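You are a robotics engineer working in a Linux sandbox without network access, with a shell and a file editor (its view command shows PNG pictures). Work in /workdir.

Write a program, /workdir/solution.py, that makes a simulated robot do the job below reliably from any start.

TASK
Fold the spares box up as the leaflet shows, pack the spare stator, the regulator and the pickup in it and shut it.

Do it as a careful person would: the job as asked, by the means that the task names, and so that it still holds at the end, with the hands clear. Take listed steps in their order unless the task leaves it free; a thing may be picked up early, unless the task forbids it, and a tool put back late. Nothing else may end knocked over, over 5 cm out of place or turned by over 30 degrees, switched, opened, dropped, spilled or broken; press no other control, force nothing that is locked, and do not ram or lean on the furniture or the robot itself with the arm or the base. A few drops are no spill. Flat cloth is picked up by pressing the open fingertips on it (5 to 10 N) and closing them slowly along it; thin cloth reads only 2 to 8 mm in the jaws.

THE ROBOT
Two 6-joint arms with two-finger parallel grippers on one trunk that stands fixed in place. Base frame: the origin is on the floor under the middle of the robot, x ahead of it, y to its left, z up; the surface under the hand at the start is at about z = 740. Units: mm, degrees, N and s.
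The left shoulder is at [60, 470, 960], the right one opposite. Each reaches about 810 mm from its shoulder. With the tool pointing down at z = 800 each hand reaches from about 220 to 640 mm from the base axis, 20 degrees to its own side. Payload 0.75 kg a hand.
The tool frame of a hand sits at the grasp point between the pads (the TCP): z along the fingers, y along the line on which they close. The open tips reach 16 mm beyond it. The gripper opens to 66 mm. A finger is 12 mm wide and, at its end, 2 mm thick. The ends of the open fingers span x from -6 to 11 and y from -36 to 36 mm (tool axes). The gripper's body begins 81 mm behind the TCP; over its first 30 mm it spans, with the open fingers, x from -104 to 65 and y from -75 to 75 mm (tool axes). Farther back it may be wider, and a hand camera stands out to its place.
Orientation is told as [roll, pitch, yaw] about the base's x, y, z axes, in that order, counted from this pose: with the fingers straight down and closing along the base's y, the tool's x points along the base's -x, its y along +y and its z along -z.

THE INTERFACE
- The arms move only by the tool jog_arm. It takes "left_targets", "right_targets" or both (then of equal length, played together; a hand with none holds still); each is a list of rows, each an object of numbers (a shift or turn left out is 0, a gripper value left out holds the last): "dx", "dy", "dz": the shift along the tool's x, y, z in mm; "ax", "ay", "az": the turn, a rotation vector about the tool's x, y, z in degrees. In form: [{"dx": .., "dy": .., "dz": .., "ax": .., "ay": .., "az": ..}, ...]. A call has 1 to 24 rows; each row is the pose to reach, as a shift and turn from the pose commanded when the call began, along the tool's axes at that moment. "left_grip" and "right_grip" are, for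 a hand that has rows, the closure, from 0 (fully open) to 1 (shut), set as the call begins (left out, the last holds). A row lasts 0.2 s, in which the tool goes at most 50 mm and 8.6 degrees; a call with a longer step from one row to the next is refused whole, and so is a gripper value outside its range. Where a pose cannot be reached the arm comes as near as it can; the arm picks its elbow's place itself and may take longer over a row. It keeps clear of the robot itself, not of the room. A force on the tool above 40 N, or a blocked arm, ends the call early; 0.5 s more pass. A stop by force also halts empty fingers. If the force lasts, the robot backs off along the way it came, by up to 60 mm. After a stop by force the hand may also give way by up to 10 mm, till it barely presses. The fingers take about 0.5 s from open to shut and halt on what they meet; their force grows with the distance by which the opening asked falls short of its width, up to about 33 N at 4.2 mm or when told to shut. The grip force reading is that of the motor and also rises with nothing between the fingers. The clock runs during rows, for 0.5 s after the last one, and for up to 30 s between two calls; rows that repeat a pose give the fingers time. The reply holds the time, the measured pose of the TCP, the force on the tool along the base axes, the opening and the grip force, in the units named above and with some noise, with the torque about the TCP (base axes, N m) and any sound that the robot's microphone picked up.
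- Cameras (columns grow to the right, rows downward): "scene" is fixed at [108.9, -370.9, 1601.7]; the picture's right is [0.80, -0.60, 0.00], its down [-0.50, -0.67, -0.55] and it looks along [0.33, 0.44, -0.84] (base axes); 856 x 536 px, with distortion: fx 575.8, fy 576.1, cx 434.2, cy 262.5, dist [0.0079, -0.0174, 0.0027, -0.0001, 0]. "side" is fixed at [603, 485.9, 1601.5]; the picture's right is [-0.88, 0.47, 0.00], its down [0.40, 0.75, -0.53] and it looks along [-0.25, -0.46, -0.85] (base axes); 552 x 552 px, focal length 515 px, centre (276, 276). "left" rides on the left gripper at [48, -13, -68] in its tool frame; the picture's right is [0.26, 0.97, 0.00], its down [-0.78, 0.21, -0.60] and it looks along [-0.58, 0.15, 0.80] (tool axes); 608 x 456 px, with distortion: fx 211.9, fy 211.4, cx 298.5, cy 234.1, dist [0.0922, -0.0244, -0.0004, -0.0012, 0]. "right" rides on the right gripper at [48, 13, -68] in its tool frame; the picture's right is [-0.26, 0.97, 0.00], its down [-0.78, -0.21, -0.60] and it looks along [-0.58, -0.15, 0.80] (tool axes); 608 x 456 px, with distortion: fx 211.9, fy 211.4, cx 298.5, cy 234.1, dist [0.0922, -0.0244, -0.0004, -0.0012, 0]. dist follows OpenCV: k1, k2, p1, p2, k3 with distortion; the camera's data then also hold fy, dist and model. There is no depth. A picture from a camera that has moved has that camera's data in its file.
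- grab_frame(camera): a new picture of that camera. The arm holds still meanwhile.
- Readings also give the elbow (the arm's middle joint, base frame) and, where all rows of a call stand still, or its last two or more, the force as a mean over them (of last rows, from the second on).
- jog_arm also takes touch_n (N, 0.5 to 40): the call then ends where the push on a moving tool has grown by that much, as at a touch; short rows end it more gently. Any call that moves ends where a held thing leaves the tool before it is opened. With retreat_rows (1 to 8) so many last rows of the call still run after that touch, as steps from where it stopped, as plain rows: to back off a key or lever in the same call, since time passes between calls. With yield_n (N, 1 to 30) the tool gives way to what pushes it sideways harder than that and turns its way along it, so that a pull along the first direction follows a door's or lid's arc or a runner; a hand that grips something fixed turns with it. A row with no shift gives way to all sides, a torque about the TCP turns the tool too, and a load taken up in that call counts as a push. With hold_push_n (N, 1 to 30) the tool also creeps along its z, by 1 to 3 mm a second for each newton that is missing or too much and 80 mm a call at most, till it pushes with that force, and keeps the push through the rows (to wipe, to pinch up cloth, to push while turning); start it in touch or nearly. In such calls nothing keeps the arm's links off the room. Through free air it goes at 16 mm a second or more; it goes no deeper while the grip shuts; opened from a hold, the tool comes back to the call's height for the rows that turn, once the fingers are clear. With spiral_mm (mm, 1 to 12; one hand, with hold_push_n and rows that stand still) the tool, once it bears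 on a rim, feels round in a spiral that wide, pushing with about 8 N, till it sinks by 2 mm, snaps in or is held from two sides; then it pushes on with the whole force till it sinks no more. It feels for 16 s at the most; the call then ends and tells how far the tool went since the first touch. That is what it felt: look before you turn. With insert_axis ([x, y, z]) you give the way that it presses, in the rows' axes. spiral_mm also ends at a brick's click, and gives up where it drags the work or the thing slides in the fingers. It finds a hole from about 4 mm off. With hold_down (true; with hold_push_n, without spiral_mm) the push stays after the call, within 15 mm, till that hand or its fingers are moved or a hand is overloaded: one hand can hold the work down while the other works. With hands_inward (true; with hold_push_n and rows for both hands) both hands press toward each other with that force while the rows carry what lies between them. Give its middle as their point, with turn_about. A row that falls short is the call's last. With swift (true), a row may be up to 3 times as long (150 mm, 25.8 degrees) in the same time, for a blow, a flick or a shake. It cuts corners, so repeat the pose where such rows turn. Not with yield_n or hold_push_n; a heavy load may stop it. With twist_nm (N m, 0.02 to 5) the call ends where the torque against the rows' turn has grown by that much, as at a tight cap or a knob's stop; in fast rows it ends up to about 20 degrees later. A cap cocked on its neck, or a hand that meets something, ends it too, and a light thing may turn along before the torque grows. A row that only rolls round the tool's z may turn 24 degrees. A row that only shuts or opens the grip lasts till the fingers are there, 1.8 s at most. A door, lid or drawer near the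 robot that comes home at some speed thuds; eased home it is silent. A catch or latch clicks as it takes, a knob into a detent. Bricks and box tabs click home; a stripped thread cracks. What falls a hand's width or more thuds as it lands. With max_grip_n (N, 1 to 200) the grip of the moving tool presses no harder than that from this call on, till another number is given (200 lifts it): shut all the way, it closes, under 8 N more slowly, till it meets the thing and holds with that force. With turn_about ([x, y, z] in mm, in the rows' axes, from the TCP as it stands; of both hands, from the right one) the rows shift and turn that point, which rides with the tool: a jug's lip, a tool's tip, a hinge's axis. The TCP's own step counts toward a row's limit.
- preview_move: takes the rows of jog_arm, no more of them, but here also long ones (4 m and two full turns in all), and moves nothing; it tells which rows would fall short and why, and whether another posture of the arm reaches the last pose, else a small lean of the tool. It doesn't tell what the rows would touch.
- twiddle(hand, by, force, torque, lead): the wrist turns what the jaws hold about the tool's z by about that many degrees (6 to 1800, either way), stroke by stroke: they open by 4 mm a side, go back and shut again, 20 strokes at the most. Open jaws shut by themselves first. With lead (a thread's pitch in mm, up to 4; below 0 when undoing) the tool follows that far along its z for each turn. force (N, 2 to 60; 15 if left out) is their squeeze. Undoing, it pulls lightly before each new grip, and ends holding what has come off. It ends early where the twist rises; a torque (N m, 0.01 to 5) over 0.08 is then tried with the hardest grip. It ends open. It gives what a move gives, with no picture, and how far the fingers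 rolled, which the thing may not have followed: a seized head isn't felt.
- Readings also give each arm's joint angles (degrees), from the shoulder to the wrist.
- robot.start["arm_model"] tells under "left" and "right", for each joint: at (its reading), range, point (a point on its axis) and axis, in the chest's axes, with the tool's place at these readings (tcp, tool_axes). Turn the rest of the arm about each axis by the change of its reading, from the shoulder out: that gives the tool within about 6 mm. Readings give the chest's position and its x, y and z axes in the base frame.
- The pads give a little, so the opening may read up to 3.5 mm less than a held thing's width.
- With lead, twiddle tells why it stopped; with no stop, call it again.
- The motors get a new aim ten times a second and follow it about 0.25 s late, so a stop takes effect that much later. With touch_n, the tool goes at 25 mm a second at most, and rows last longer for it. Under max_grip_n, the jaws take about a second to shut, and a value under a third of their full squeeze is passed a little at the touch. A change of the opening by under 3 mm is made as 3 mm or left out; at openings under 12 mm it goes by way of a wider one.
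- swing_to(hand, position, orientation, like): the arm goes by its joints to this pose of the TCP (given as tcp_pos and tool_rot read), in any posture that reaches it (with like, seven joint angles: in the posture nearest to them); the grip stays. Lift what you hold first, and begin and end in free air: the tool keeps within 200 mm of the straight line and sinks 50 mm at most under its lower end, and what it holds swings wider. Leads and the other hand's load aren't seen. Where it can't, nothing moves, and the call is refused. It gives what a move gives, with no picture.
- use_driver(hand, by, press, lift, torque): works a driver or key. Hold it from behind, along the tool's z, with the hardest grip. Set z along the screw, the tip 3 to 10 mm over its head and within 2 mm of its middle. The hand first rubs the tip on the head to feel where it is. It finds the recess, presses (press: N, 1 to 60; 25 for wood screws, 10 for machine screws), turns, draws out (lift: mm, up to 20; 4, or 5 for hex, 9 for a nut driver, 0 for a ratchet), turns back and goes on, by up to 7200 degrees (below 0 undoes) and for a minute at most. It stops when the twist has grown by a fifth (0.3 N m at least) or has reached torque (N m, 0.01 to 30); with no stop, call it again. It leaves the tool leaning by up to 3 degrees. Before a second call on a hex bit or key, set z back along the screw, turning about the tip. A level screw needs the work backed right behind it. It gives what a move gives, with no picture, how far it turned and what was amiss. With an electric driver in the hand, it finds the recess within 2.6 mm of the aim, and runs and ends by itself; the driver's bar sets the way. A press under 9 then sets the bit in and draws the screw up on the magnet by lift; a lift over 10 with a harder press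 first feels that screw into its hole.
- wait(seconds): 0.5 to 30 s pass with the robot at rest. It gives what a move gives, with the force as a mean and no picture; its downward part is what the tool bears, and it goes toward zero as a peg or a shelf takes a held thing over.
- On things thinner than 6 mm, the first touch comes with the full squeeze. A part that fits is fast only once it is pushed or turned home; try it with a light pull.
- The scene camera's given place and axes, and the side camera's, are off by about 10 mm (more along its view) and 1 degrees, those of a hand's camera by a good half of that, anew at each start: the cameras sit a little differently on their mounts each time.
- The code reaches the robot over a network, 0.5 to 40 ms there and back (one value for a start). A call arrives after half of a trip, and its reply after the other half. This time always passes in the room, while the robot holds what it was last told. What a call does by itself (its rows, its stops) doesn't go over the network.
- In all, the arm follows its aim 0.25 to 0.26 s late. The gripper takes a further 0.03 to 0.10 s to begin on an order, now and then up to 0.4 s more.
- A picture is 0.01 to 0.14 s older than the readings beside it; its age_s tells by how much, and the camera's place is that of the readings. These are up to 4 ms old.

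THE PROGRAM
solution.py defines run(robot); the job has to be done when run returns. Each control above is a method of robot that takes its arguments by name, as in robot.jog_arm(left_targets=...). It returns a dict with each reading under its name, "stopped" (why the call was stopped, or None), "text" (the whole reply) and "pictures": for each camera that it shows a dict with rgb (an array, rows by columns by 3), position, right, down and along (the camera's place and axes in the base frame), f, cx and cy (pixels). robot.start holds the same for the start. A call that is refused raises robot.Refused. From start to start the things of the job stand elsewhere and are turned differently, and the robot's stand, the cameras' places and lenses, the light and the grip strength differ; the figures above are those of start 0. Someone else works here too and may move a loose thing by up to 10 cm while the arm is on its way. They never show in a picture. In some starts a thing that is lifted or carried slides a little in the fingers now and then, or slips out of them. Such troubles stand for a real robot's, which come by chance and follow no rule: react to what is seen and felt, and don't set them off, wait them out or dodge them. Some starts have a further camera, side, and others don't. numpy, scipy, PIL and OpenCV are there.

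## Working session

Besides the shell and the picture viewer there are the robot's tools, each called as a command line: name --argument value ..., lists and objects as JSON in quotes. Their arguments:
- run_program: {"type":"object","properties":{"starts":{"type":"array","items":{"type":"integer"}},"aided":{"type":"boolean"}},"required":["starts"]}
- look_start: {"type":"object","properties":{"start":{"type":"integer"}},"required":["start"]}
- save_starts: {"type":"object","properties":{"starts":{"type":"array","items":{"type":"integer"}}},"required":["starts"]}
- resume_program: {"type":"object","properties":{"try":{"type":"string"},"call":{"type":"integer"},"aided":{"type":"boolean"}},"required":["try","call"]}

Start 0 reads:
time_s: 0.0
left_tcp_pos: [282.1, 65.1, 1043.4]
left_tool_rot: [1.1, 0.6, -0.2]
left_contact_force: [0.1, -0.6, -0.2]
left_torque: [0.02, 0.0, 0.02]
left_width: 66.0
left_grasp_force: 0.1
left_joint angles: [61.2, 22.0, 0.0, 62.8, 0.0, 96.5, 61.0]
left_elbow: [141.2, 323.2, 1215.8]
right_tcp_pos: [420.7, -276.6, 989.5]
right_tool_rot: [-0.6, 1.0, 0.2]
right_contact_force: [0.1, -0.2, -0.2]
right_torque: [0.03, -0.03, 0.03]
right_width: 66.0
right_grasp_force: 0.0
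right_joint angles: [28.2, 11.5, 0.0, 88.6, 0.0, 81.1, 28.0]
right_elbow: [164.1, -414.2, 1242.1]
chest position: [-0.1, 0.1, 959.7]
chest axes: [[1.0, 0.0, 0.0], [0.0, 1.0, 0.0], [0.0, 0.0, 1.0]]
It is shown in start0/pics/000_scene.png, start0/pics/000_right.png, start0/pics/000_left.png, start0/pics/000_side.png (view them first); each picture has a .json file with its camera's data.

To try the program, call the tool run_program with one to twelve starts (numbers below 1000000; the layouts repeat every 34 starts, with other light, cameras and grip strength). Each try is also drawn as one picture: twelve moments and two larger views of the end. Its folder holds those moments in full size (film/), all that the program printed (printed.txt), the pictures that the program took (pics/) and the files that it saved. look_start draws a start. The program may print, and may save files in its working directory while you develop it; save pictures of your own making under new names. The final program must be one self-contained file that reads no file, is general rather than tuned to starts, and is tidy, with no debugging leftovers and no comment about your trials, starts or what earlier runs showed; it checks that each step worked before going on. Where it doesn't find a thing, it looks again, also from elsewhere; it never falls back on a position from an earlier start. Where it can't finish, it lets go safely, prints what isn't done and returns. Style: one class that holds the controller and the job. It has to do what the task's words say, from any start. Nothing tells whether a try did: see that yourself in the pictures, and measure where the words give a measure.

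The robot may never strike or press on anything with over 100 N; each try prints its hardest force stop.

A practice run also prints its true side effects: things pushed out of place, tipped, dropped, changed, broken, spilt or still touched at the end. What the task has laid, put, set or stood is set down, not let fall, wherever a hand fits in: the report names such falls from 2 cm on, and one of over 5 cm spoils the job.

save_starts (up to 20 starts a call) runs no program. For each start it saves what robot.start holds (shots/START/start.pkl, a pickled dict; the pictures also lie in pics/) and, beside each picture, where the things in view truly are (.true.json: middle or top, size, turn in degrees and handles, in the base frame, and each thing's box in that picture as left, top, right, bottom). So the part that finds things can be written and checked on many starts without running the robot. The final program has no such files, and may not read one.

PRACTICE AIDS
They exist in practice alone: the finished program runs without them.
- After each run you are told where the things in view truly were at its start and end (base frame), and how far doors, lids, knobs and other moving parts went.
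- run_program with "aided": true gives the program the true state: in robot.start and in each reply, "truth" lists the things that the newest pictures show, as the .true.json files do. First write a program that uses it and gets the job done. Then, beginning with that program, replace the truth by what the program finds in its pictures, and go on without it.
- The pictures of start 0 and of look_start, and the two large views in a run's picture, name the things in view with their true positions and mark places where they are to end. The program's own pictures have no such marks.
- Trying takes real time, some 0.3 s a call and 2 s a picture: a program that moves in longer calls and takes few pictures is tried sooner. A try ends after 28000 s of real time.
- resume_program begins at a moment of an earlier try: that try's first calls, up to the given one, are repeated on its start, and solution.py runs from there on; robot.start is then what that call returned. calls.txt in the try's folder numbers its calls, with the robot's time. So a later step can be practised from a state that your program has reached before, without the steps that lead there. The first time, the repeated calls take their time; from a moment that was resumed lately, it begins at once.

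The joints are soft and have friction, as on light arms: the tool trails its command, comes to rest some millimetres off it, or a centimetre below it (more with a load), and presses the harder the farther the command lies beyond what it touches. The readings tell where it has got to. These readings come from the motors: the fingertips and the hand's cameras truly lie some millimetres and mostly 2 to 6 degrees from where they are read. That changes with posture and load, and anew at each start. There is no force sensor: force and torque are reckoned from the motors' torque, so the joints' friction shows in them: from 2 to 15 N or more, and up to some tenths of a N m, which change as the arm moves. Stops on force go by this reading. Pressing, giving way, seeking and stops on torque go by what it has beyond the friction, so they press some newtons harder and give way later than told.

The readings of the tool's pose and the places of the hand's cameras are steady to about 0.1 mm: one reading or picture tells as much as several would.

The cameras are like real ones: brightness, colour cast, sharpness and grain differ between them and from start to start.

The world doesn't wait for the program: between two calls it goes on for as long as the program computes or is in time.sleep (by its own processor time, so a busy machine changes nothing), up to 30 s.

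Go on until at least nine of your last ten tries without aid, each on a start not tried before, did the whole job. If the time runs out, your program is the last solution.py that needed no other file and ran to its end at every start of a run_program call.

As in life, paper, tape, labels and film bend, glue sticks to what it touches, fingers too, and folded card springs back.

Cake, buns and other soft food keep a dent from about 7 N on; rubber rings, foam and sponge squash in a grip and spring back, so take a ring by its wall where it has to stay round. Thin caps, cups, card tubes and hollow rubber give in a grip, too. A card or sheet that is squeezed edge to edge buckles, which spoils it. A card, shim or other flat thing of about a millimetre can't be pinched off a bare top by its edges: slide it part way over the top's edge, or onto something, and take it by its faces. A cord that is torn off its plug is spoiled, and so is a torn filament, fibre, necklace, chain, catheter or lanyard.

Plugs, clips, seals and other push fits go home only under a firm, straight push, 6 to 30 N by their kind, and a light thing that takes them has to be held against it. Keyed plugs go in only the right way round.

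```bash
cd /workdir && ls -laR . | head -50 && cat start0/pics/*.json | head -150; nproc; free -g; python3 -c "import numpy, scipy, cv2, PIL; print(numpy.__version__, scipy.__version__, cv2.__version__)"
```

```text
.:
total 16
drwxr-xr-x  4 agent agent 4096 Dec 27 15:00 .
drwxr-xr-x 22 root  root  4096 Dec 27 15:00 ..
drwxr-xr-x  2 agent agent 4096 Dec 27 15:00 pics
drwxr-xr-x  3 agent agent 4096 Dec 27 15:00 start0

./pics:
total 8
drwxr-xr-x 2 agent agent 4096 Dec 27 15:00 .
drwxr-xr-x 4 agent agent 4096 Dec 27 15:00 ..

./start0:
total 12
drwxr-xr-x 3 agent agent 4096 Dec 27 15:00 .
drwxr-xr-x 4 agent agent 4096 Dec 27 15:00 ..
drwxr-xr-x 2 agent agent 4096 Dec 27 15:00 pics

./start0/pics:
total 1772
drwxr-xr-x 2 agent agent   4096 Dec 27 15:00 .
drwxr-xr-x 3 agent agent   4096 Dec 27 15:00 ..
-rw-r--r-- 1 agent agent    273 Jan  1  1970 000_left.json
-rw-r--r-- 1 agent agent 342559 Jan  1  1970 000_left.png
-rw-r--r-- 1 agent agent    279 Jan  1  1970 000_right.json
-rw-r--r-- 1 agent agent 345604 Jan  1  1970 000_right.png
-rw-r--r-- 1 agent agent    273 Jan  1  1970 000_scene.json
-rw-r--r-- 1 agent agent 571503 Jan  1  1970 000_scene.png
-rw-r--r-- 1 agent agent    195 Jan  1  1970 000_side.json
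-rw-r--r-- 1 agent agent 520335 Jan  1  1970 000_side.png
{"position": [235.0, 50.9, 1111.1], "right": [-0.2535, 0.9671, 0.0226], "down": [0.782, 0.1911, 0.5932], "along": [0.5694, 0.168, -0.8047], "f": 211.9, "cx": 298.5, "cy": 234.1, "fy": 211.4, "dist": [0.0922, -0.0244, -0.0004, -0.0012, 0], "model": "radial", "age_s": 0.102}{"position": [374.6, -263.8, 1058.8], "right": [0.2513, 0.9678, -0.0135], "down": [0.7865, -0.1961, 0.5856], "along": [0.5641, -0.1577, -0.8105], "f": 211.9, "cx": 298.5, "cy": 234.1, "fy": 211.4, "dist": [0.0922, -0.0244, -0.0004, -0.0012, 0], "model": "radial", "age_s": 0.119}{"position": [108.9, -370.9, 1601.7], "right": [0.8, -0.5999, 0.0], "down": [-0.5014, -0.6687, -0.5491], "along": [0.3294, 0.4393, -0.8358], "f": 575.8, "cx": 434.2, "cy": 262.5, "fy": 576.1, "dist": [0.0079, -0.0174, 0.0027, -0.0001, 0], "model": "radial", "age_s": 0.118}{"position": [603.0, 485.9, 1601.5], "right": [-0.8804, 0.4742, 0.0], "down": [0.4027, 0.7477, -0.528], "along": [-0.2504, -0.4649, -0.8492], "f": 515.4, "cx": 276.0, "cy": 276.0, "age_s": 0.111}2
               total        used        free      shared  buff/cache   available
Mem:               3           0           3           0           0           3
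Swap:              0           0           0
2.3.5 1.16.1 4.12.0
```

View /workdir/start0/pics/000_scene.png

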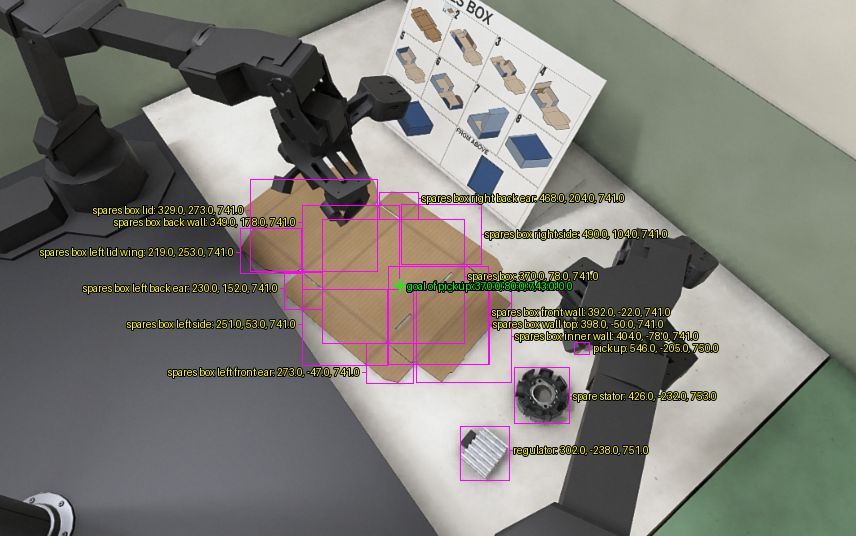

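View /workdir/start0/pics/000_right.png

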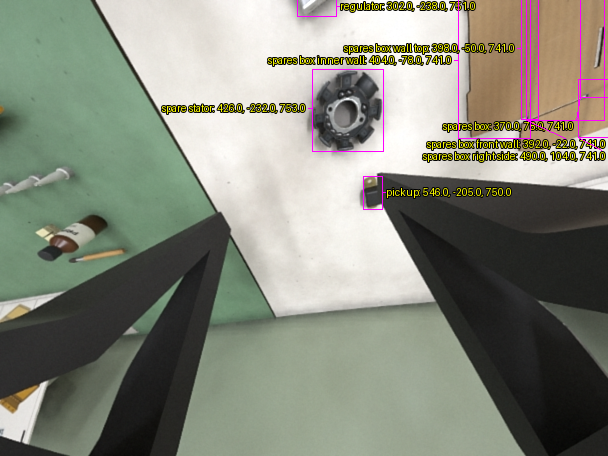

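View /workdir/start0/pics/000_left.png

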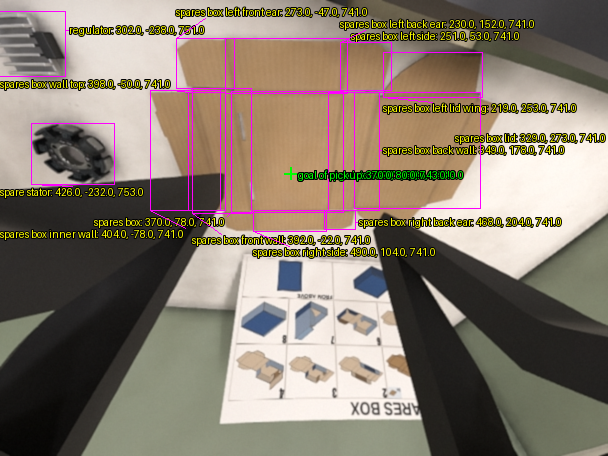

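View /workdir/start0/pics/000_side.png

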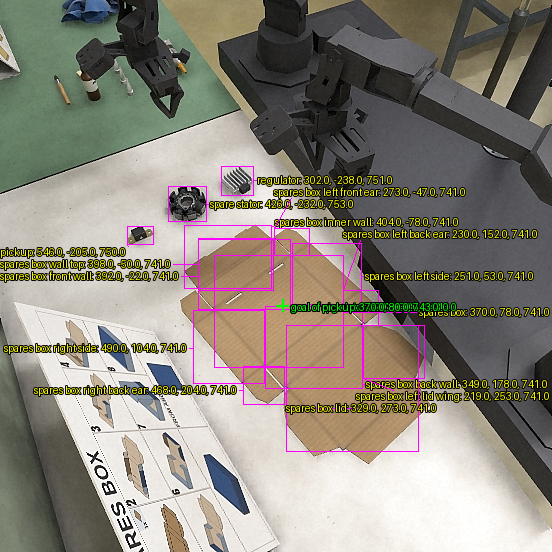

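save_starts --starts '[0,1,2,3,4,5,6,7,8,9,10,11,12,13,14,15,16,17,18,19]'

```text
shots/0: start.pkl, pics/000_scene.true.json, pics/000_right.true.json, pics/000_left.true.json, pics/000_side.true.json
shots/1: start.pkl, pics/000_scene.true.json, pics/000_right.true.json, pics/000_left.true.json, pics/000_side.true.json
shots/2: start.pkl, pics/000_scene.true.json, pics/000_right.true.json, pics/000_left.true.json, pics/000_side.true.json
shots/3: start.pkl, pics/000_scene.true.json, pics/000_right.true.json, pics/000_left.true.json, pics/000_side.true.json
shots/4: start.pkl, pics/000_scene.true.json, pics/000_right.true.json, pics/000_left.true.json, pics/000_side.true.json
shots/5: start.pkl, pics/000_scene.true.json, pics/000_right.true.json, pics/000_left.true.json, pics/000_side.true.json
shots/6: start.pkl, pics/000_scene.true.json, pics/000_right.true.json, pics/000_left.true.json, pics/000_side.true.json
shots/7: start.pkl, pics/000_scene.true.json, pics/000_right.true.json, pics/000_left.true.json, pics/000_side.true.json
shots/8: start.pkl, pics/000_scene.true.json, pics/000_right.true.json, pics/000_left.true.json, pics/000_side.true.json
shots/9: start.pkl, pics/000_scene.true.json, pics/000_right.true.json, pics/000_left.true.json, pics/000_side.true.json
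shots/10: start.pkl, pics/000_scene.true.json, pics/000_right.true.json, pics/000_left.true.json, pics/000_side.true.json
shots/11: start.pkl, pics/000_scene.true.json, pics/000_right.true.json, pics/000_left.true.json, pics/000_side.true.json
shots/12: start.pkl, pics/000_scene.true.json, pics/000_right.true.json, pics/000_left.true.json, pics/000_side.true.json
shots/13: start.pkl, pics/000_scene.true.json, pics/000_right.true.json, pics/000_left.true.json, pics/000_side.true.json
shots/14: start.pkl, pics/000_scene.true.json, pics/000_right.true.json, pics/000_left.true.json, pics/000_side.true.json
shots/15: start.pkl, pics/000_scene.true.json, pics/000_right.true.json, pics/000_left.true.json, pics/000_side.true.json
shots/16: start.pkl, pics/000_scene.true.json, pics/000_right.true.json, pics/000_left.true.json, pics/000_side.true.json
shots/17: start.pkl, pics/000_scene.true.json, pics/000_right.true.json, pics/000_left.true.json, pics/000_side.true.json
shots/18: start.pkl, pics/000_scene.true.json, pics/000_right.true.json, pics/000_left.true.json, pics/000_side.true.json
shots/19: start.pkl, pics/000_scene.true.json, pics/000_right.true.json, pics/000_left.true.json, pics/000_side.true.json
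```

save_starts --starts '[20,21,22,23,24,25,26,27,28,29,30,31,32,33]'

```text
shots/20: start.pkl, pics/000_scene.true.json, pics/000_right.true.json, pics/000_left.true.json, pics/000_side.true.json
shots/21: start.pkl, pics/000_scene.true.json, pics/000_right.true.json, pics/000_left.true.json, pics/000_side.true.json
shots/22: start.pkl, pics/000_scene.true.json, pics/000_right.true.json, pics/000_left.true.json, pics/000_side.true.json
shots/23: start.pkl, pics/000_scene.true.json, pics/000_right.true.json, pics/000_left.true.json, pics/000_side.true.json
shots/24: start.pkl, pics/000_scene.true.json, pics/000_right.true.json, pics/000_left.true.json, pics/000_side.true.json
shots/25: start.pkl, pics/000_scene.true.json, pics/000_right.true.json, pics/000_left.true.json, pics/000_side.true.json
shots/26: start.pkl, pics/000_scene.true.json, pics/000_right.true.json, pics/000_left.true.json, pics/000_side.true.json
shots/27: start.pkl, pics/000_scene.true.json, pics/000_right.true.json, pics/000_left.true.json, pics/000_side.true.json
shots/28: start.pkl, pics/000_scene.true.json, pics/000_right.true.json, pics/000_left.true.json, pics/000_side.true.json
shots/29: start.pkl, pics/000_scene.true.json, pics/000_right.true.json, pics/000_left.true.json, pics/000_side.true.json
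shots/30: start.pkl, pics/000_scene.true.json, pics/000_right.true.json, pics/000_left.true.json, pics/000_side.true.json
shots/31: start.pkl, pics/000_scene.true.json, pics/000_right.true.json, pics/000_left.true.json, pics/000_side.true.json
shots/32: start.pkl, pics/000_scene.true.json, pics/000_right.true.json, pics/000_left.true.json, pics/000_side.true.json
shots/33: start.pkl, pics/000_scene.true.json, pics/000_right.true.json, pics/000_left.true.json, pics/000_side.true.json
```

```bash
cd /workdir && ls shots/0 shots/0/pics && cat shots/0/pics/000_scene.true.json && python3 -c "
import pickle,pprint
s=pickle.load(open('shots/0/start.pkl','rb'))
for k,v in s.items():
    if k=='pictures':
        for c,p in v.items(): print(c,{a:(b if a!='rgb' else b.shape) for a,b in p.items()})
    else: print(k); pprint.pprint(v,width=200)
"
```

```text
shots/0:
pics
start.pkl

shots/0/pics:
000_left.json
000_left.png
000_left.true.json
000_right.json
000_right.png
000_right.true.json
000_scene.json
000_scene.png
000_scene.true.json
000_side.json
000_side.png
000_side.true.json
{"time_s": 0.0, "things": [{"name": "spares box", "centre": [370.0, 78.0, 741.0], "size": [193.0, 153.0, 3.0], "yaw": 12.0, "tilt": 0, "foot_top_z": [740.0, 743.0], "box": [322, 219, 464, 343]}, {"name": "spare stator", "centre": [426.0, -232.0, 753.0], "size": [80.0, 80.0, 26.0], "yaw": 127.0, "tilt": 0, "foot_top_z": [740.0, 766.0], "box": [514, 367, 569, 423]}, {"name": "spares box inside", "top": [370.0, 80.0, 743.0], "size": [166.0, 116.0], "yaw": 12.0}, {"name": "regulator", "centre": [302.0, -238.0, 751.0], "size": [56.0, 58.0, 22.0], "yaw": -168.0, "tilt": 0, "foot_top_z": [740.0, 761.0], "box": [460, 426, 509, 480]}, {"name": "pickup", "centre": [546.0, -205.0, 750.0], "size": [54.0, 22.0, 21.0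], "yaw": -178.0, "tilt": 0, "foot_top_z": [740.0, 761.0], "box": [574, 342, 589, 354]}, {"name": "spares box left side", "centre": [251.0, 53.0, 741.0], "moves": "turns", "axis": [-0.21, 0.98, 0.0], "pivot": [276.0, 58.0, 741.0], "now": 0.0, "shut_open": [90.0, 0.0], "box": [302, 289, 387, 365]}, {"name": "spares box left back ear", "centre": [230.0, 152.0, 741.0], "handles": [[235.0, 176.0, 741.0]], "moves": "turns", "axis": [0.98, 0.21, 0.0], "pivot": [235.0, 124.0, 741.0], "now": 0.0, "shut_open": [90.0, 0.0], "box": [284, 272, 322, 309]}, {"name": "spares box inner wall", "centre": [404.0, -78.0, 741.0], "handles": [[408.0, -94.0, 741.0]], "moves": "turns", "axis": [-0.98, -0.21, 0.0], "pivot": [399.0, -53.0, 741.0], "now": -0.0, "shut_open": [90.0, 0.0], "box": [416, 285, 511, 382]}, {"name": "spares box left front ear", "centre": [273.0, -47.0, 741.0], "handles": [[287.0, -68.0, 741.0]], "moves": "turns", "axis": [-0.98, -0.21, 0.0], "pivot": [266.0, -19.0, 741.0], "now": -0.0, "shut_open": [90.0, 0.0], "box": [366, 343, 413, 383]}, {"name": "spares box back wall", "centre": [349.0, 178.0, 741.0], "moves": "turns", "axis": [0.98, 0.21, 0.0], "pivot": [354.0, 153.0, 741.0], "now": -0.0, "shut_open": [90.0, 0.0], "box": [302, 205, 399, 289]}, {"name": "spares box front wall", "centre": [392.0, -22.0, 741.0], "moves": "turns", "axis": [-0.98, -0.21, 0.0], "pivot": [387.0, 3.0, 741.0], "now": -0.0, "shut_open": [90.0, 0.0], "box": [388, 266, 488, 364]}, {"name": "spares box wall top", "centre": [398.0, -50.0, 741.0], "moves": "turns", "axis": [-0.98, -0.21, 0.0], "pivot": [397.0, -46.0, 741.0], "now": -0.0, "shut_open": [90.0, 0.0], "box": [413, 283, 489, 364]}, {"name": "spares box left lid wing", "centre": [219.0, 253.0, 741.0], "handles": [[201.0, 261.0, 741.0]], "moves":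 "turns", "axis": [-0.21, 0.98, 0.0], "pivot": [239.0, 254.0, 741.0], "now": 0.0, "shut_open": [90.0, 0.0], "box": [240, 228, 301, 273]}, {"name": "spares box right side", "centre": [490.0, 104.0, 741.0], "moves": "turns", "axis": [0.21, -0.98, 0.0], "pivot": [465.0, 99.0, 741.0], "now": 0.0, "shut_open": [90.0, 0.0], "box": [401, 204, 481, 264]}, {"name": "spares box lid", "centre": [329.0, 273.0, 741.0], "moves": "turns", "axis": [0.98, 0.21, 0.0], "pivot": [344.0, 203.0, 741.0], "now": 0.0, "shut_open": [90.0, 0.0], "box": [250, 179, 377, 271]}, {"name": "spares box right back ear", "centre": [468.0, 204.0, 741.0], "handles": [[460.0, 224.0, 741.0]], "moves": "turns", "axis": [0.98, 0.21, 0.0], "pivot": [475.0, 176.0, 741.0], "now": 0.0, "shut_open": [90.0, 0.0], "box": [379, 192, 418, 219]}]}stopped
None
text
('time_s: 0.0\n'
 'left_tcp_pos: [282.1, 65.1, 1043.4]\n'
 'left_tool_rot: [1.1, 0.6, -0.2]\n'
 'left_contact_force: [0.1, -0.6, -0.2]\n'
 'left_torque: [0.02, 0.0, 0.02]\n'
 'left_width: 66.0\n'
 'left_grasp_force: 0.1\n'
 'left_joint angles: [61.2, 22.0, 0.0, 62.8, 0.0, 96.5, 61.0]\n'
 'left_elbow: [141.2, 323.2, 1215.8]\n'
 'right_tcp_pos: [420.7, -276.6, 989.5]\n'
 'right_tool_rot: [-0.6, 1.0, 0.2]\n'
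 'right_contact_force: [0.1, -0.2, -0.2]\n'
 'right_torque: [0.03, -0.03, 0.03]\n'
 'right_width: 66.0\n'
 'right_grasp_force: 0.0\n'
 'right_joint angles: [28.2, 11.5, 0.0, 88.6, 0.0, 81.1, 28.0]\n'
 'right_elbow: [164.1, -414.2, 1242.1]\n'
 'chest position: [-0.1, 0.1, 959.7]\n'
 'chest axes: [[1.0, 0.0, 0.0], [0.0, 1.0, 0.0], [0.0, 0.0, 1.0]]')
time_s
0.0
left_tcp_pos
[282.1, 65.1, 1043.4]
left_tool_rot
[1.1, 0.6, -0.2]
left_contact_force
[0.1, -0.6, -0.2]
left_torque
[0.02, 0.0, 0.02]
left_width
66.0
left_grasp_force
0.1
left_joint angles
[61.2, 22.0, 0.0, 62.8, 0.0, 96.5, 61.0]
left_elbow
[141.2, 323.2, 1215.8]
right_tcp_pos
[420.7, -276.6, 989.5]
right_tool_rot
[-0.6, 1.0, 0.2]
right_contact_force
[0.1, -0.2, -0.2]
right_torque
[0.03, -0.03, 0.03]
right_width
66.0
right_grasp_force
0.0
right_joint angles
[28.2, 11.5, 0.0, 88.6, 0.0, 81.1, 28.0]
right_elbow
[164.1, -414.2, 1242.1]
chest position
[-0.1, 0.1, 959.7]
chest axes
[[1.0, 0.0, 0.0], [0.0, 1.0, 0.0], [0.0, 0.0, 1.0]]
scene {'position': array([ 108.9, -370.9, 1601.7]), 'right': array([ 0.8   , -0.5999,  0.    ]), 'down': array([-0.5014, -0.6687, -0.5491]), 'along': array([ 0.3294,  0.4393, -0.8358]), 'f': 575.8, 'cx': 434.2, 'cy': 262.5, 'fy': 576.1, 'dist': array([ 0.0079, -0.0174,  0.0027, -0.0001,  0.    ]), 'model': 'radial', 'age_s': 0.118, 'rgb': (536, 856, 3)}
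right {'position': array([ 374.6, -263.8, 1058.8]), 'right': array([ 0.2513,  0.9678, -0.0135]), 'down': array([ 0.7865, -0.1961,  0.5856]), 'along': array([ 0.5641, -0.1577, -0.8105]), 'f': 211.9, 'cx': 298.5, 'cy': 234.1, 'fy': 211.4, 'dist': array([ 0.0922, -0.0244, -0.0004, -0.0012,  0.    ]), 'model': 'radial', 'age_s': 0.119, 'rgb': (456, 608, 3)}
left {'position': array([ 235. ,   50.9, 1111.1]), 'right': array([-0.2535,  0.9671,  0.0226]), 'down': array([0.782 , 0.1911, 0.5932]), 'along': array([ 0.5694,  0.168 , -0.8047]), 'f': 211.9, 'cx': 298.5, 'cy': 234.1, 'fy': 211.4, 'dist': array([ 0.0922, -0.0244, -0.0004, -0.0012,  0.    ]), 'model': 'radial', 'age_s': 0.102, 'rgb': (456, 608, 3)}
side {'position': array([ 603. ,  485.9, 1601.5]), 'right': array([-0.8804,  0.4742,  0.    ]), 'down': array([ 0.4027,  0.7477, -0.528 ]), 'along': array([-0.2504, -0.4649, -0.8492]), 'f': 515.4, 'cx': 276.0, 'cy': 276.0, 'age_s': 0.111, 'rgb': (552, 552, 3)}
arm_model
{'left': {'at': [61.25, 21.99, 0.0, 62.83, 0.04, 96.49, 61.0],
          'axis': [[0.0, 0.0, -1.0], [0.8767, 0.481, 0.0], [0.0, 0.0, 0.0], [0.8767, 0.481, 0.0], [-0.4791, 0.8731, -0.0903], [0.8767, 0.481, -0.0007], [0.0116, -0.0197, 0.9997]],
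          'point': [[60.0, 470.0, -48.0], [60.0, 470.0, 0.0], [60.0, 470.0, 0.0], [140.6, 323.1, 255.9], [236.4, 148.5, 273.9], [284.3, 61.2, 283.0], [283.1, 63.2, 178.3]],
          'range': [[-175.0, 175.0], [-104.0, 70.0], [0.0, 0.0], [2.0, 178.0], [-175.0, 175.0], [-105.0, 126.0], [-175.0, 175.0]],
          'slides': [False, False, False, False, False, False, False],
          'tcp': [282.1, 65.1, 83.3],
          'tool_axes': [[-0.9999, 0.0036, 0.0109], [0.0038, 0.9998, 0.0197], [-0.0108, 0.0197, -0.9997]]},
 'right': {'at': [28.23, 11.54, 0.0, 88.6, -0.04, 81.06, 27.99],
           'axis': [[0.0, 0.0, 1.0], [-0.473, 0.8811, 0.0], [0.0, 0.0, 0.0], [-0.473, 0.8811, 0.0], [0.8673, 0.4656, -0.176], [-0.4731, 0.881, -0.0006], [-0.0182, -0.0105, -0.9998]],
           'point': [[60.0, -470.0, -48.0], [60.0, -470.0, 0.0], [60.0, -470.0, 0.0], [164.3, -414.0, 282.0], [337.7, -320.9, 246.8], [424.5, -274.3, 229.2], [422.6, -275.4, 124.5]],
           'range': [[-175.0, 175.0], [-104.0, 70.0], [0.0, 0.0], [2.0, 178.0], [-175.0, 175.0], [-105.0, 126.0], [-175.0, 175.0]],
           'slides': [False, False, False, False, False, False, False],
           'tcp': [420.9, -276.4, 29.5],
           'tool_axes': [[-0.9998, -0.0034, 0.0174], [-0.0036, 0.9999, -0.0104], [-0.0174, -0.0105, -0.9998]]}}
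```

View /workdir/shots/0/pics/000_scene.png

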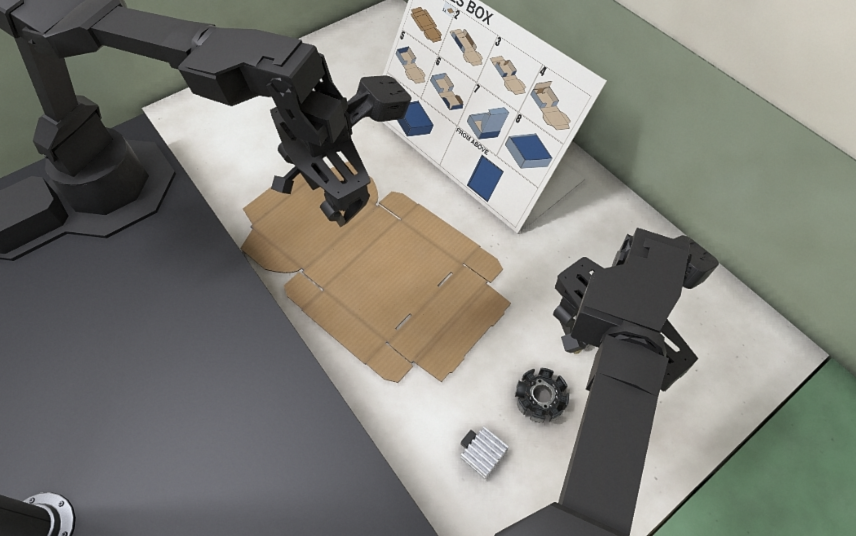

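```bash
cd /workdir && cat > sheet.py <<'E'
import pickle,json,numpy as np,cv2,glob
for b in range(0,34,12):
    ims=[]
    for i in range(b,min(b+12,34)):
        s=pickle.load(open(f'shots/{i}/start.pkl','rb'))
        im=cv2.resize(s['pictures']['scene']['rgb'][:,:,::-1].copy(),(600,376),interpolation=cv2.INTER_AREA)
        cv2.putText(im,str(i),(5,30),0,1,(0,0,255),2); ims.append(im)
    while len(ims)<12: ims.append(ims[0]*0)
    cv2.imwrite(f'sheet{b}.png',np.vstack([np.hstack(ims[j:j+3]) for j in range(0,12,3)]))
for i in range(34):
    s=pickle.load(open(f'shots/{i}/start.pkl','rb'))
    T={}
    for f in glob.glob(f'shots/{i}/pics/*.true.json'):
        for t in json.load(open(f))['things']: T[t['name']]=t
    print(i,list(s['pictures'].keys()),s['pictures']['scene']['rgb'].shape,s['pictures']['scene']['position'],s['left_tcp_pos'],s['right_tcp_pos'],s['chest position'])
    for n in T:
        if not n.startswith('spares box ') or n.endswith('inside'): print('    ',n,T[n].get('centre',T[n].get('top')),T[n].get('size'),T[n].get('yaw'))
E
python3 sheet.py
```

```text
0 ['scene', 'right', 'left', 'side'] (536, 856, 3) [ 108.9 -370.9 1601.7] [282.1, 65.1, 1043.4] [420.7, -276.6, 989.5] [-0.1, 0.1, 959.7]
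     spares box [370.0, 78.0, 741.0] [193.0, 153.0, 3.0] 12.0
     spare stator [426.0, -232.0, 753.0] [80.0, 80.0, 26.0] 127.0
     spares box inside [370.0, 80.0, 743.0] [166.0, 116.0] 12.0
     regulator [302.0, -238.0, 751.0] [56.0, 58.0, 22.0] -168.0
     pickup [546.0, -205.0, 750.0] [54.0, 22.0, 21.0] -178.0
1 ['scene', 'right', 'left', 'side'] (536, 856, 3) [ -21.9 -465.4 1541.9] [288.0, 26.2, 1068.2] [400.9, -332.5, 1015.7] [0.0, 0.0, 960.1]
     spares box [404.0, 87.0, 741.0] [193.0, 153.0, 3.0] 31.0
     spare stator [602.0, -245.0, 753.0] [80.0, 80.0, 26.0] 18.0
     spares box inside [403.0, 88.0, 743.0] [166.0, 116.0] 31.0
     regulator [363.0, -229.0, 751.0] [56.0, 58.0, 22.0] 75.0
     pickup [431.0, -190.0, 750.0] [54.0, 22.0, 21.0] -82.0
     nozzle [460.0, -645.0, 764.0] [16.0, 16.0, 48.0] 90.0
     nozzle cap [376.0, -654.0, 757.0] [14.0, 14.0, 40.0] 93.0
2 ['scene', 'right', 'left', 'side'] (536, 856, 3) [ 595.8 -632.2 1385.1] [282.1, 63.6, 1056.6] [381.5, -265.1, 1053.4] [0.2, 0.0, 960.0]
     spares box [358.0, 72.0, 741.0] [193.0, 153.0, 3.0] -13.0
     spare stator [469.0, -204.0, 753.0] [80.0, 80.0, 26.0] 8.0
     spares box inside [359.0, 74.0, 743.0] [166.0, 116.0] -13.0
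     regulator [348.0, -162.0, 751.0] [56.0, 58.0, 22.0] -26.0
     pickup [269.0, -272.0, 750.0] [54.0, 22.0, 21.0] 32.0
3 ['scene', 'right', 'left', 'side'] (536, 856, 3) [-151.3 -499.6 1335.9] [398.3, 123.7, 964.9] [324.5, -138.5, 997.9] [-0.1, -0.1, 959.8]
     spares box [406.0, 130.0, 741.0] [193.0, 153.0, 3.0] 35.0
     spare stator [509.0, -146.0, 753.0] [80.0, 80.0, 26.0] -3.0
     spares box inside [405.0, 131.0, 743.0] [166.0, 116.0] 35.0
     regulator [347.0, -235.0, 751.0] [56.0, 58.0, 22.0] -127.0
     pickup [326.0, -104.0, 750.0] [54.0, 22.0, 21.0] 15.0
4 ['scene', 'right', 'left', 'side'] (536, 856, 3) [ 151.5 -781.9 1899.6] [287.4, -12.1, 941.7] [467.2, -372.4, 973.9] [-0.1, -0.1, 959.9]
     spares box [413.0, 64.0, 741.0] [193.0, 153.0, 3.0] 14.0
     spare stator [529.0, -360.0, 753.0] [80.0, 80.0, 26.0] -163.0
     spares box inside [413.0, 65.0, 743.0] [166.0, 116.0] 14.0
     regulator [338.0, -348.0, 751.0] [56.0, 58.0, 22.0] -132.0
     pickup [296.0, -166.0, 750.0] [54.0, 22.0, 21.0] 2.0
5 ['scene', 'right', 'left', 'side'] (536, 856, 3) [ -16.1 -644.6 1918.8] [289.1, 17.1, 1066.0] [379.0, -246.8, 1019.0] [0.1, -0.0, 960.0]
     spares box [319.0, 71.0, 741.0] [193.0, 153.0, 3.0] 8.0
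     spare stator [540.0, -284.0, 753.0] [80.0, 80.0, 26.0] 108.0
     spares box inside [318.0, 73.0, 743.0] [166.0, 116.0] 8.0
     regulator [420.0, -217.0, 751.0] [56.0, 58.0, 22.0] -24.0
     pickup [379.0, -342.0, 750.0] [54.0, 22.0, 21.0] 74.0
6 ['scene', 'right', 'left', 'side'] (536, 856, 3) [ 525.6  668.4 1584.1] [334.8, 113.7, 1049.0] [374.5, -183.5, 987.7] [-0.0, -0.1, 960.0]
     spares box [326.0, 153.0, 741.0] [193.0, 153.0, 3.0] -13.0
     spare stator [498.0, -229.0, 753.0] [80.0, 80.0, 26.0] 180.0
     spares box inside [327.0, 155.0, 743.0] [166.0, 116.0] -13.0
     regulator [518.0, -107.0, 751.0] [56.0, 58.0, 22.0] -11.0
     pickup [288.0, -97.0, 750.0] [54.0, 22.0, 21.0] -65.0
7 ['scene', 'right', 'left', 'side'] (536, 856, 3) [ 642.  -298.7 1588.2] [325.8, 137.4, 1034.4] [317.2, -157.3, 1066.9] [0.0, -0.1, 959.9]
     spares box [334.0, 145.0, 741.0] [193.0, 153.0, 3.0] -15.0
     spare stator [537.0, -98.0, 753.0] [80.0, 80.0, 26.0] 32.0
     spares box inside [334.0, 146.0, 743.0] [166.0, 116.0] -15.0
     regulator [285.0, -112.0, 751.0] [56.0, 58.0, 22.0] 88.0
     pickup [372.0, -123.0, 750.0] [54.0, 22.0, 21.0] -140.0
8 ['scene', 'right', 'left', 'side'] (536, 856, 3) [ 718.4 -408.3 1505.3] [393.8, 137.3, 969.8] [360.8, -209.8, 1026.2] [0.0, 0.0, 959.9]
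     spares box [368.0, 165.0, 741.0] [193.0, 153.0, 3.0] 15.0
     spare stator [314.0, -234.0, 753.0] [80.0, 80.0, 26.0] 27.0
     spares box inside [368.0, 166.0, 743.0] [166.0, 116.0] 15.0
     regulator [380.0, -119.0, 751.0] [56.0, 58.0, 22.0] -2.0
     pickup [293.0, -90.0, 750.0] [54.0, 22.0, 21.0] 114.0
     leaflet [690.0, 97.0, 873.0] [420.0, 193.0, 265.0] -90.0
9 ['scene', 'right', 'left', 'side'] (536, 856, 3) [-194.  -607.4 1839.4] [286.2, 40.3, 1049.5] [356.9, -217.0, 1064.2] [0.1, 0.1, 960.0]
     spares box [437.0, 87.0, 741.0] [193.0, 153.0, 3.0] -6.0
     spare stator [597.0, -215.0, 753.0] [80.0, 80.0, 26.0] -112.0
     spares box inside [437.0, 88.0, 743.0] [166.0, 116.0] -6.0
     regulator [446.0, -191.0, 751.0] [56.0, 58.0, 22.0] -145.0
     pickup [283.0, -268.0, 750.0] [54.0, 22.0, 21.0] -61.0
10 ['scene', 'right', 'left', 'side'] (536, 856, 3) [ 203.6 -645.7 1352.7] [331.0, 123.4, 1018.5] [319.8, -149.5, 1008.5] [0.1, -0.2, 960.0]
     spares box [402.0, 144.0, 741.0] [193.0, 153.0, 3.0] -1.0
     spare stator [562.0, -126.0, 753.0] [80.0, 80.0, 26.0] 50.0
     spares box inside [402.0, 146.0, 743.0] [166.0, 116.0] -1.0
     regulator [425.0, -99.0, 751.0] [56.0, 58.0, 22.0] 68.0
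     pickup [337.0, -192.0, 750.0] [54.0, 22.0, 21.0] 164.0
11 ['scene', 'right', 'left', 'side'] (536, 856, 3) [ 559.5  617.9 1543.5] [339.9, 94.5, 968.0] [409.9, -206.0, 984.3] [-0.1, -0.2, 960.0]
     spares box [296.0, 103.0, 741.0] [193.0, 153.0, 3.0] 24.0
     spare stator [420.0, -254.0, 753.0] [80.0, 80.0, 26.0] 58.0
     spares box inside [295.0, 105.0, 743.0] [166.0, 116.0] 24.0
     regulator [300.0, -158.0, 751.0] [56.0, 58.0, 22.0] -111.0
     pickup [383.0, -144.0, 750.0] [54.0, 22.0, 21.0] 157.0
     leaflet [612.0, 139.0, 873.0] [420.0, 193.0, 265.0] -87.0
12 ['scene', 'right', 'left', 'side'] (536, 856, 3) [ 440.4 -851.  1333.9] [287.3, 11.9, 943.1] [369.6, -278.6, 987.6] [0.1, 0.0, 959.9]
     spares box [379.0, 93.0, 741.0] [193.0, 153.0, 3.0] -178.0
     spare stator [504.0, -405.0, 753.0] [80.0, 80.0, 26.0] 114.0
     spares box inside [379.0, 91.0, 743.0] [166.0, 116.0] -178.0
     regulator [308.0, -410.0, 751.0] [56.0, 58.0, 22.0] -91.0
     pickup [532.0, -262.0, 750.0] [54.0, 22.0, 21.0] -103.0
13 ['scene', 'right', 'left', 'side'] (536, 856, 3) [-167.  -576.2 1892.4] [343.7, 80.6, 973.8] [366.4, -201.0, 1029.2] [0.0, -0.0, 960.0]
     spares box [401.0, 110.0, 741.0] [193.0, 153.0, 3.0] 35.0
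     spare stator [472.0, -313.0, 753.0] [80.0, 80.0, 26.0] -17.0
     spares box inside [400.0, 111.0, 743.0] [166.0, 116.0] 35.0
     regulator [333.0, -311.0, 751.0] [56.0, 58.0, 22.0] -40.0
     pickup [303.0, -138.0, 750.0] [54.0, 22.0, 21.0] -131.0
14 ['scene', 'right', 'left', 'side'] (536, 856, 3) [  86.   -70.3 2163.1] [350.1, 40.1, 986.7] [364.7, -251.7, 975.4] [-0.1, -0.1, 960.1]
     spares box [341.0, 89.0, 741.0] [193.0, 153.0, 3.0] -22.0
     spare stator [427.0, -413.0, 753.0] [80.0, 80.0, 26.0] 21.0
     spares box inside [342.0, 91.0, 743.0] [166.0, 116.0] -22.0
     regulator [297.0, -277.0, 751.0] [56.0, 58.0, 22.0] -41.0
     pickup [496.0, -215.0, 750.0] [54.0, 22.0, 21.0] -120.0
15 ['scene', 'right', 'left', 'side'] (536, 856, 3) [ 295.8 -746.5 1380.9] [335.9, 109.3, 998.1] [362.1, -207.0, 992.4] [0.0, -0.2, 960.0]
     spares box [323.0, 100.0, 741.0] [193.0, 153.0, 3.0] 10.0
     spare stator [551.0, -97.0, 753.0] [80.0, 80.0, 26.0] 8.0
     spares box inside [323.0, 102.0, 743.0] [166.0, 116.0] 10.0
     regulator [356.0, -341.0, 751.0] [56.0, 58.0, 22.0] -118.0
     pickup [475.0, -257.0, 750.0] [54.0, 22.0, 21.0] -32.0
16 ['scene', 'right', 'left', 'side'] (536, 856, 3) [ 747.3 -482.9 1416.9] [349.3, 228.6, 999.3] [332.3, -118.0, 978.0] [-0.0, 0.2, 960.1]
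     spares box [467.0, 244.0, 741.0] [193.0, 153.0, 3.0] 34.0
     spare stator [524.0, -177.0, 753.0] [80.0, 80.0, 26.0] 73.0
     spares box inside [467.0, 246.0, 743.0] [166.0, 116.0] 34.0
     regulator [514.0, -57.0, 751.0] [56.0, 58.0, 22.0] -65.0
     pickup [307.0, -129.0, 750.0] [54.0, 22.0, 21.0] 81.0
17 ['scene', 'right', 'left', 'side'] (536, 856, 3) [ 265.8  768.1 1521.1] [310.5, 171.0, 1062.1] [341.9, -83.1, 972.4] [0.1, 0.1, 959.9]
     spares box [483.0, 232.0, 741.0] [193.0, 153.0, 3.0] 6.0
     spare stator [539.0, -62.0, 753.0] [80.0, 80.0, 26.0] 159.0
     spares box inside [483.0, 234.0, 743.0] [166.0, 116.0] 6.0
     regulator [327.0, -107.0, 751.0] [56.0, 58.0, 22.0] 111.0
     pickup [362.0, -26.0, 750.0] [54.0, 22.0, 21.0] -175.0
18 ['scene', 'right', 'left', 'side'] (536, 856, 3) [  72.8  150.  1743.7] [308.3, 173.7, 1065.7] [345.2, -68.9, 984.7] [-0.1, 0.1, 959.9]
     spares box [335.0, 206.0, 741.0] [193.0, 153.0, 3.0] 9.0
     spare stator [503.0, -90.0, 753.0] [80.0, 80.0, 26.0] 176.0
     spares box inside [335.0, 208.0, 743.0] [166.0, 116.0] 9.0
     regulator [291.0, -180.0, 751.0] [56.0, 58.0, 22.0] 9.0
     pickup [439.0, 3.0, 750.0] [54.0, 22.0, 21.0] 49.0
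19 ['scene', 'right', 'left', 'side'] (536, 856, 3) [ -78.4 -466.9 1379.3] [334.2, 113.1, 1019.6] [359.2, -212.8, 1013.4] [0.1, 0.1, 960.0]
     spares box [354.0, 87.0, 741.0] [193.0, 153.0, 3.0] 5.0
     spare stator [615.0, -140.0, 753.0] [80.0, 80.0, 26.0] -111.0
     spares box inside [354.0, 89.0, 743.0] [166.0, 116.0] 5.0
     regulator [344.0, -241.0, 751.0] [56.0, 58.0, 22.0] 101.0
     pickup [382.0, -140.0, 750.0] [54.0, 22.0, 21.0] -39.0
20 ['scene', 'right', 'left', 'side'] (536, 856, 3) [ 162.4  711.1 1591.3] [451.9, 292.5, 1000.7] [334.7, -110.4, 1026.3] [0.0, 0.2, 959.9]
     spares box [498.0, 253.0, 741.0] [193.0, 153.0, 3.0] 22.0
     spare stator [562.0, -245.0, 753.0] [80.0, 80.0, 26.0] 39.0
     spares box inside [498.0, 255.0, 743.0] [166.0, 116.0] 22.0
     regulator [419.0, -214.0, 751.0] [56.0, 58.0, 22.0] 35.0
     pickup [443.0, -17.0, 750.0] [54.0, 22.0, 21.0] -108.0
21 ['scene', 'right', 'left', 'side'] (536, 856, 3) [ -10.1 -357.8 1610.8] [333.2, 119.0, 993.3] [348.8, -230.3, 1060.0] [0.0, 0.0, 960.0]
     spares box [342.0, 137.0, 741.0] [193.0, 153.0, 3.0] 7.0
     spare stator [545.0, -172.0, 753.0] [80.0, 80.0, 26.0] 39.0
     spares box inside [341.0, 139.0, 743.0] [166.0, 116.0] 7.0
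     regulator [364.0, -158.0, 751.0] [56.0, 58.0, 22.0] 154.0
     pickup [423.0, -305.0, 750.0] [54.0, 22.0, 21.0] 137.0
22 ['scene', 'right', 'left', 'side'] (536, 856, 3) [  57.6 -388.7 1563.1] [339.7, 97.5, 982.9] [402.4, -235.5, 1030.3] [0.1, 0.1, 960.2]
     spares box [389.0, 154.0, 741.0] [193.0, 153.0, 3.0] -4.0
     spare stator [407.0, -248.0, 753.0] [80.0, 80.0, 26.0] -22.0
     spares box inside [389.0, 156.0, 743.0] [166.0, 116.0] -4.0
     regulator [317.0, -140.0, 751.0] [56.0, 58.0, 22.0] -121.0
     pickup [508.0, -217.0, 750.0] [54.0, 22.0, 21.0] -168.0
23 ['scene', 'right', 'left', 'side'] (536, 856, 3) [  35.6 -361.4 1644.6] [338.9, 98.0, 1019.6] [360.6, -210.5, 1023.7] [-0.1, -0.2, 960.1]
     spares box [430.0, 122.0, 741.0] [193.0, 153.0, 3.0] 3.0
     spare stator [599.0, -248.0, 753.0] [80.0, 80.0, 26.0] 130.0
     spares box inside [430.0, 123.0, 743.0] [166.0, 116.0] 3.0
     regulator [348.0, -217.0, 751.0] [56.0, 58.0, 22.0] -84.0
     pickup [399.0, -141.0, 750.0] [54.0, 22.0, 21.0] -99.0
24 ['scene', 'right', 'left', 'side'] (536, 856, 3) [ 659.   547.9 1626.3] [371.5, 191.0, 986.9] [368.3, -195.4, 1009.1] [0.2, -0.1, 959.9]
     spares box [405.0, 136.0, 741.0] [193.0, 153.0, 3.0] 26.0
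     spare stator [536.0, -95.0, 753.0] [80.0, 80.0, 26.0] 160.0
     spares box inside [404.0, 138.0, 743.0] [166.0, 116.0] 26.0
     regulator [315.0, -99.0, 751.0] [56.0, 58.0, 22.0] 115.0
     pickup [334.0, -261.0, 750.0] [54.0, 22.0, 21.0] 156.0
25 ['scene', 'right', 'left', 'side'] (536, 856, 3) [ -50.9 -366.  1475.8] [323.6, 144.9, 1046.6] [323.0, -143.1, 1045.9] [-0.0, -0.0, 960.1]
     spares box [373.0, 216.0, 741.0] [193.0, 153.0, 3.0] 12.0
     spare stator [432.0, -44.0, 753.0] [80.0, 80.0, 26.0] -68.0
     spares box inside [372.0, 217.0, 743.0] [166.0, 116.0] 12.0
     regulator [432.0, -171.0, 751.0] [56.0, 58.0, 22.0] -111.0
     pickup [310.0, -70.0, 750.0] [54.0, 22.0, 21.0] -145.0
26 ['scene', 'right', 'left', 'side'] (536, 856, 3) [ -31.9 -381.1 1464.9] [268.7, 108.5, 1070.1] [367.9, -196.4, 967.6] [0.3, 0.2, 960.2]
     spares box [379.0, 133.0, 741.0] [193.0, 153.0, 3.0] -2.0
     spare stator [486.0, -184.0, 753.0] [80.0, 80.0, 26.0] -84.0
     spares box inside [379.0, 135.0, 743.0] [166.0, 116.0] -2.0
     regulator [386.0, -225.0, 751.0] [56.0, 58.0, 22.0] 98.0
     pickup [379.0, -114.0, 750.0] [54.0, 22.0, 21.0] -70.0
27 ['scene', 'right', 'left', 'side'] (536, 856, 3) [  585.4 -1377.4  1809.8] [351.6, 22.6, 1004.0] [383.8, -324.6, 1063.4] [-0.1, 0.1, 959.9]
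     spares box [385.0, 11.0, 741.0] [193.0, 153.0, 3.0] 21.0
     spare stator [524.0, -324.0, 753.0] [80.0, 80.0, 26.0] -143.0
     spares box inside [384.0, 13.0, 743.0] [166.0, 116.0] 21.0
     regulator [374.0, -292.0, 751.0] [56.0, 58.0, 22.0] 101.0
     pickup [486.0, -209.0, 750.0] [54.0, 22.0, 21.0] 10.0
28 ['scene', 'right', 'left', 'side'] (536, 856, 3) [ 223.  -704.7 1407. ] [340.6, 93.6, 984.0] [345.5, -235.4, 1063.3] [-0.1, -0.1, 960.0]
     spares box [417.0, 54.0, 741.0] [193.0, 153.0, 3.0] 37.0
     spare stator [587.0, -237.0, 753.0] [80.0, 80.0, 26.0] -157.0
     spares box inside [415.0, 55.0, 743.0] [166.0, 116.0] 37.0
     regulator [433.0, -309.0, 751.0] [56.0, 58.0, 22.0] 101.0
     pickup [294.0, -228.0, 750.0] [54.0, 22.0, 21.0] 108.0
29 ['scene', 'right', 'left', 'side'] (536, 856, 3) [ 669.7  584.  1553.5] [343.9, 81.4, 995.7] [395.3, -249.3, 1047.0] [-0.0, -0.1, 959.9]
     spares box [328.0, 116.0, 741.0] [193.0, 153.0, 3.0] 19.0
     spare stator [325.0, -299.0, 753.0] [80.0, 80.0, 26.0] -151.0
     spares box inside [328.0, 118.0, 743.0] [166.0, 116.0] 19.0
     regulator [359.0, -182.0, 751.0] [56.0, 58.0, 22.0] -76.0
     pickup [484.0, -172.0, 750.0] [54.0, 22.0, 21.0] -163.0
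     leaflet [647.0, 120.0, 873.0] [420.0, 193.0, 265.0] -81.0
30 ['scene', 'right', 'left', 'side'] (536, 856, 3) [ 697.2  413.1 1580.6] [288.2, -0.9, 941.5] [365.6, -456.0, 1014.2] [0.2, 0.0, 960.1]
     spares box [381.0, -17.0, 741.0] [193.0, 153.0, 3.0] 35.0
     spare stator [502.0, -373.0, 753.0] [80.0, 80.0, 26.0] 78.0
     spares box inside [380.0, -16.0, 743.0] [166.0, 116.0] 35.0
     regulator [294.0, -235.0, 751.0] [56.0, 58.0, 22.0] -1.0
     pickup [337.0, -368.0, 750.0] [54.0, 22.0, 21.0] 32.0
31 ['scene', 'right', 'left', 'side'] (536, 856, 3) [ 235.9  444.4 1609.6] [288.7, -0.5, 1037.6] [403.7, -338.2, 1069.2] [-0.0, 0.1, 960.0]
     spares box [402.0, 1.0, 741.0] [193.0, 153.0, 3.0] -8.0
     spare stator [501.0, -254.0, 753.0] [80.0, 80.0, 26.0] 130.0
     spares box inside [402.0, 3.0, 743.0] [166.0, 116.0] -8.0
     regulator [375.0, -245.0, 751.0] [56.0, 58.0, 22.0] -80.0
     pickup [308.0, -364.0, 750.0] [54.0, 22.0, 21.0] -131.0
32 ['scene', 'right', 'left', 'side'] (536, 856, 3) [ 586.9  414.3 1578.4] [287.4, 31.1, 1071.8] [366.4, -399.8, 1033.9] [0.1, -0.0, 960.0]
     spares box [305.0, 21.0, 741.0] [193.0, 153.0, 3.0] 2.0
     spare stator [473.0, -271.0, 753.0] [80.0, 80.0, 26.0] 83.0
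     spares box inside [305.0, 23.0, 743.0] [166.0, 116.0] 2.0
     regulator [317.0, -230.0, 751.0] [56.0, 58.0, 22.0] 177.0
     pickup [316.0, -378.0, 750.0] [54.0, 22.0, 21.0] -56.0
33 ['scene', 'right', 'left', 'side'] (536, 856, 3) [ -53.4 -700.6 1718.1] [323.0, 143.9, 992.2] [429.4, -751.6, 932.3] [-0.1, 0.0, 960.1]
     spares box [462.0, 182.0, 741.0] [193.0, 153.0, 3.0] -10.0
     spare stator [611.0, -157.0, 753.0] [80.0, 80.0, 26.0] 25.0
     spares box inside [463.0, 184.0, 743.0] [166.0, 116.0] -10.0
     regulator [451.0, -85.0, 751.0] [56.0, 58.0, 22.0] 62.0
     pickup [326.0, -34.0, 750.0] [54.0, 22.0, 21.0] 108.0
     nozzle [510.0, -545.0, 764.0] [16.0, 16.0, 48.0] 90.0
     spare tube [360.0, -623.0, 751.0] [25.0, 38.0, 171.0] 90.0
     nozzle cap [360.0, -554.0, 757.0] [14.0, 14.0, 40.0] 90.0
     primer bottle [595.0, -575.0, 785.0] [32.0, 32.0, 91.0] -90.0
```

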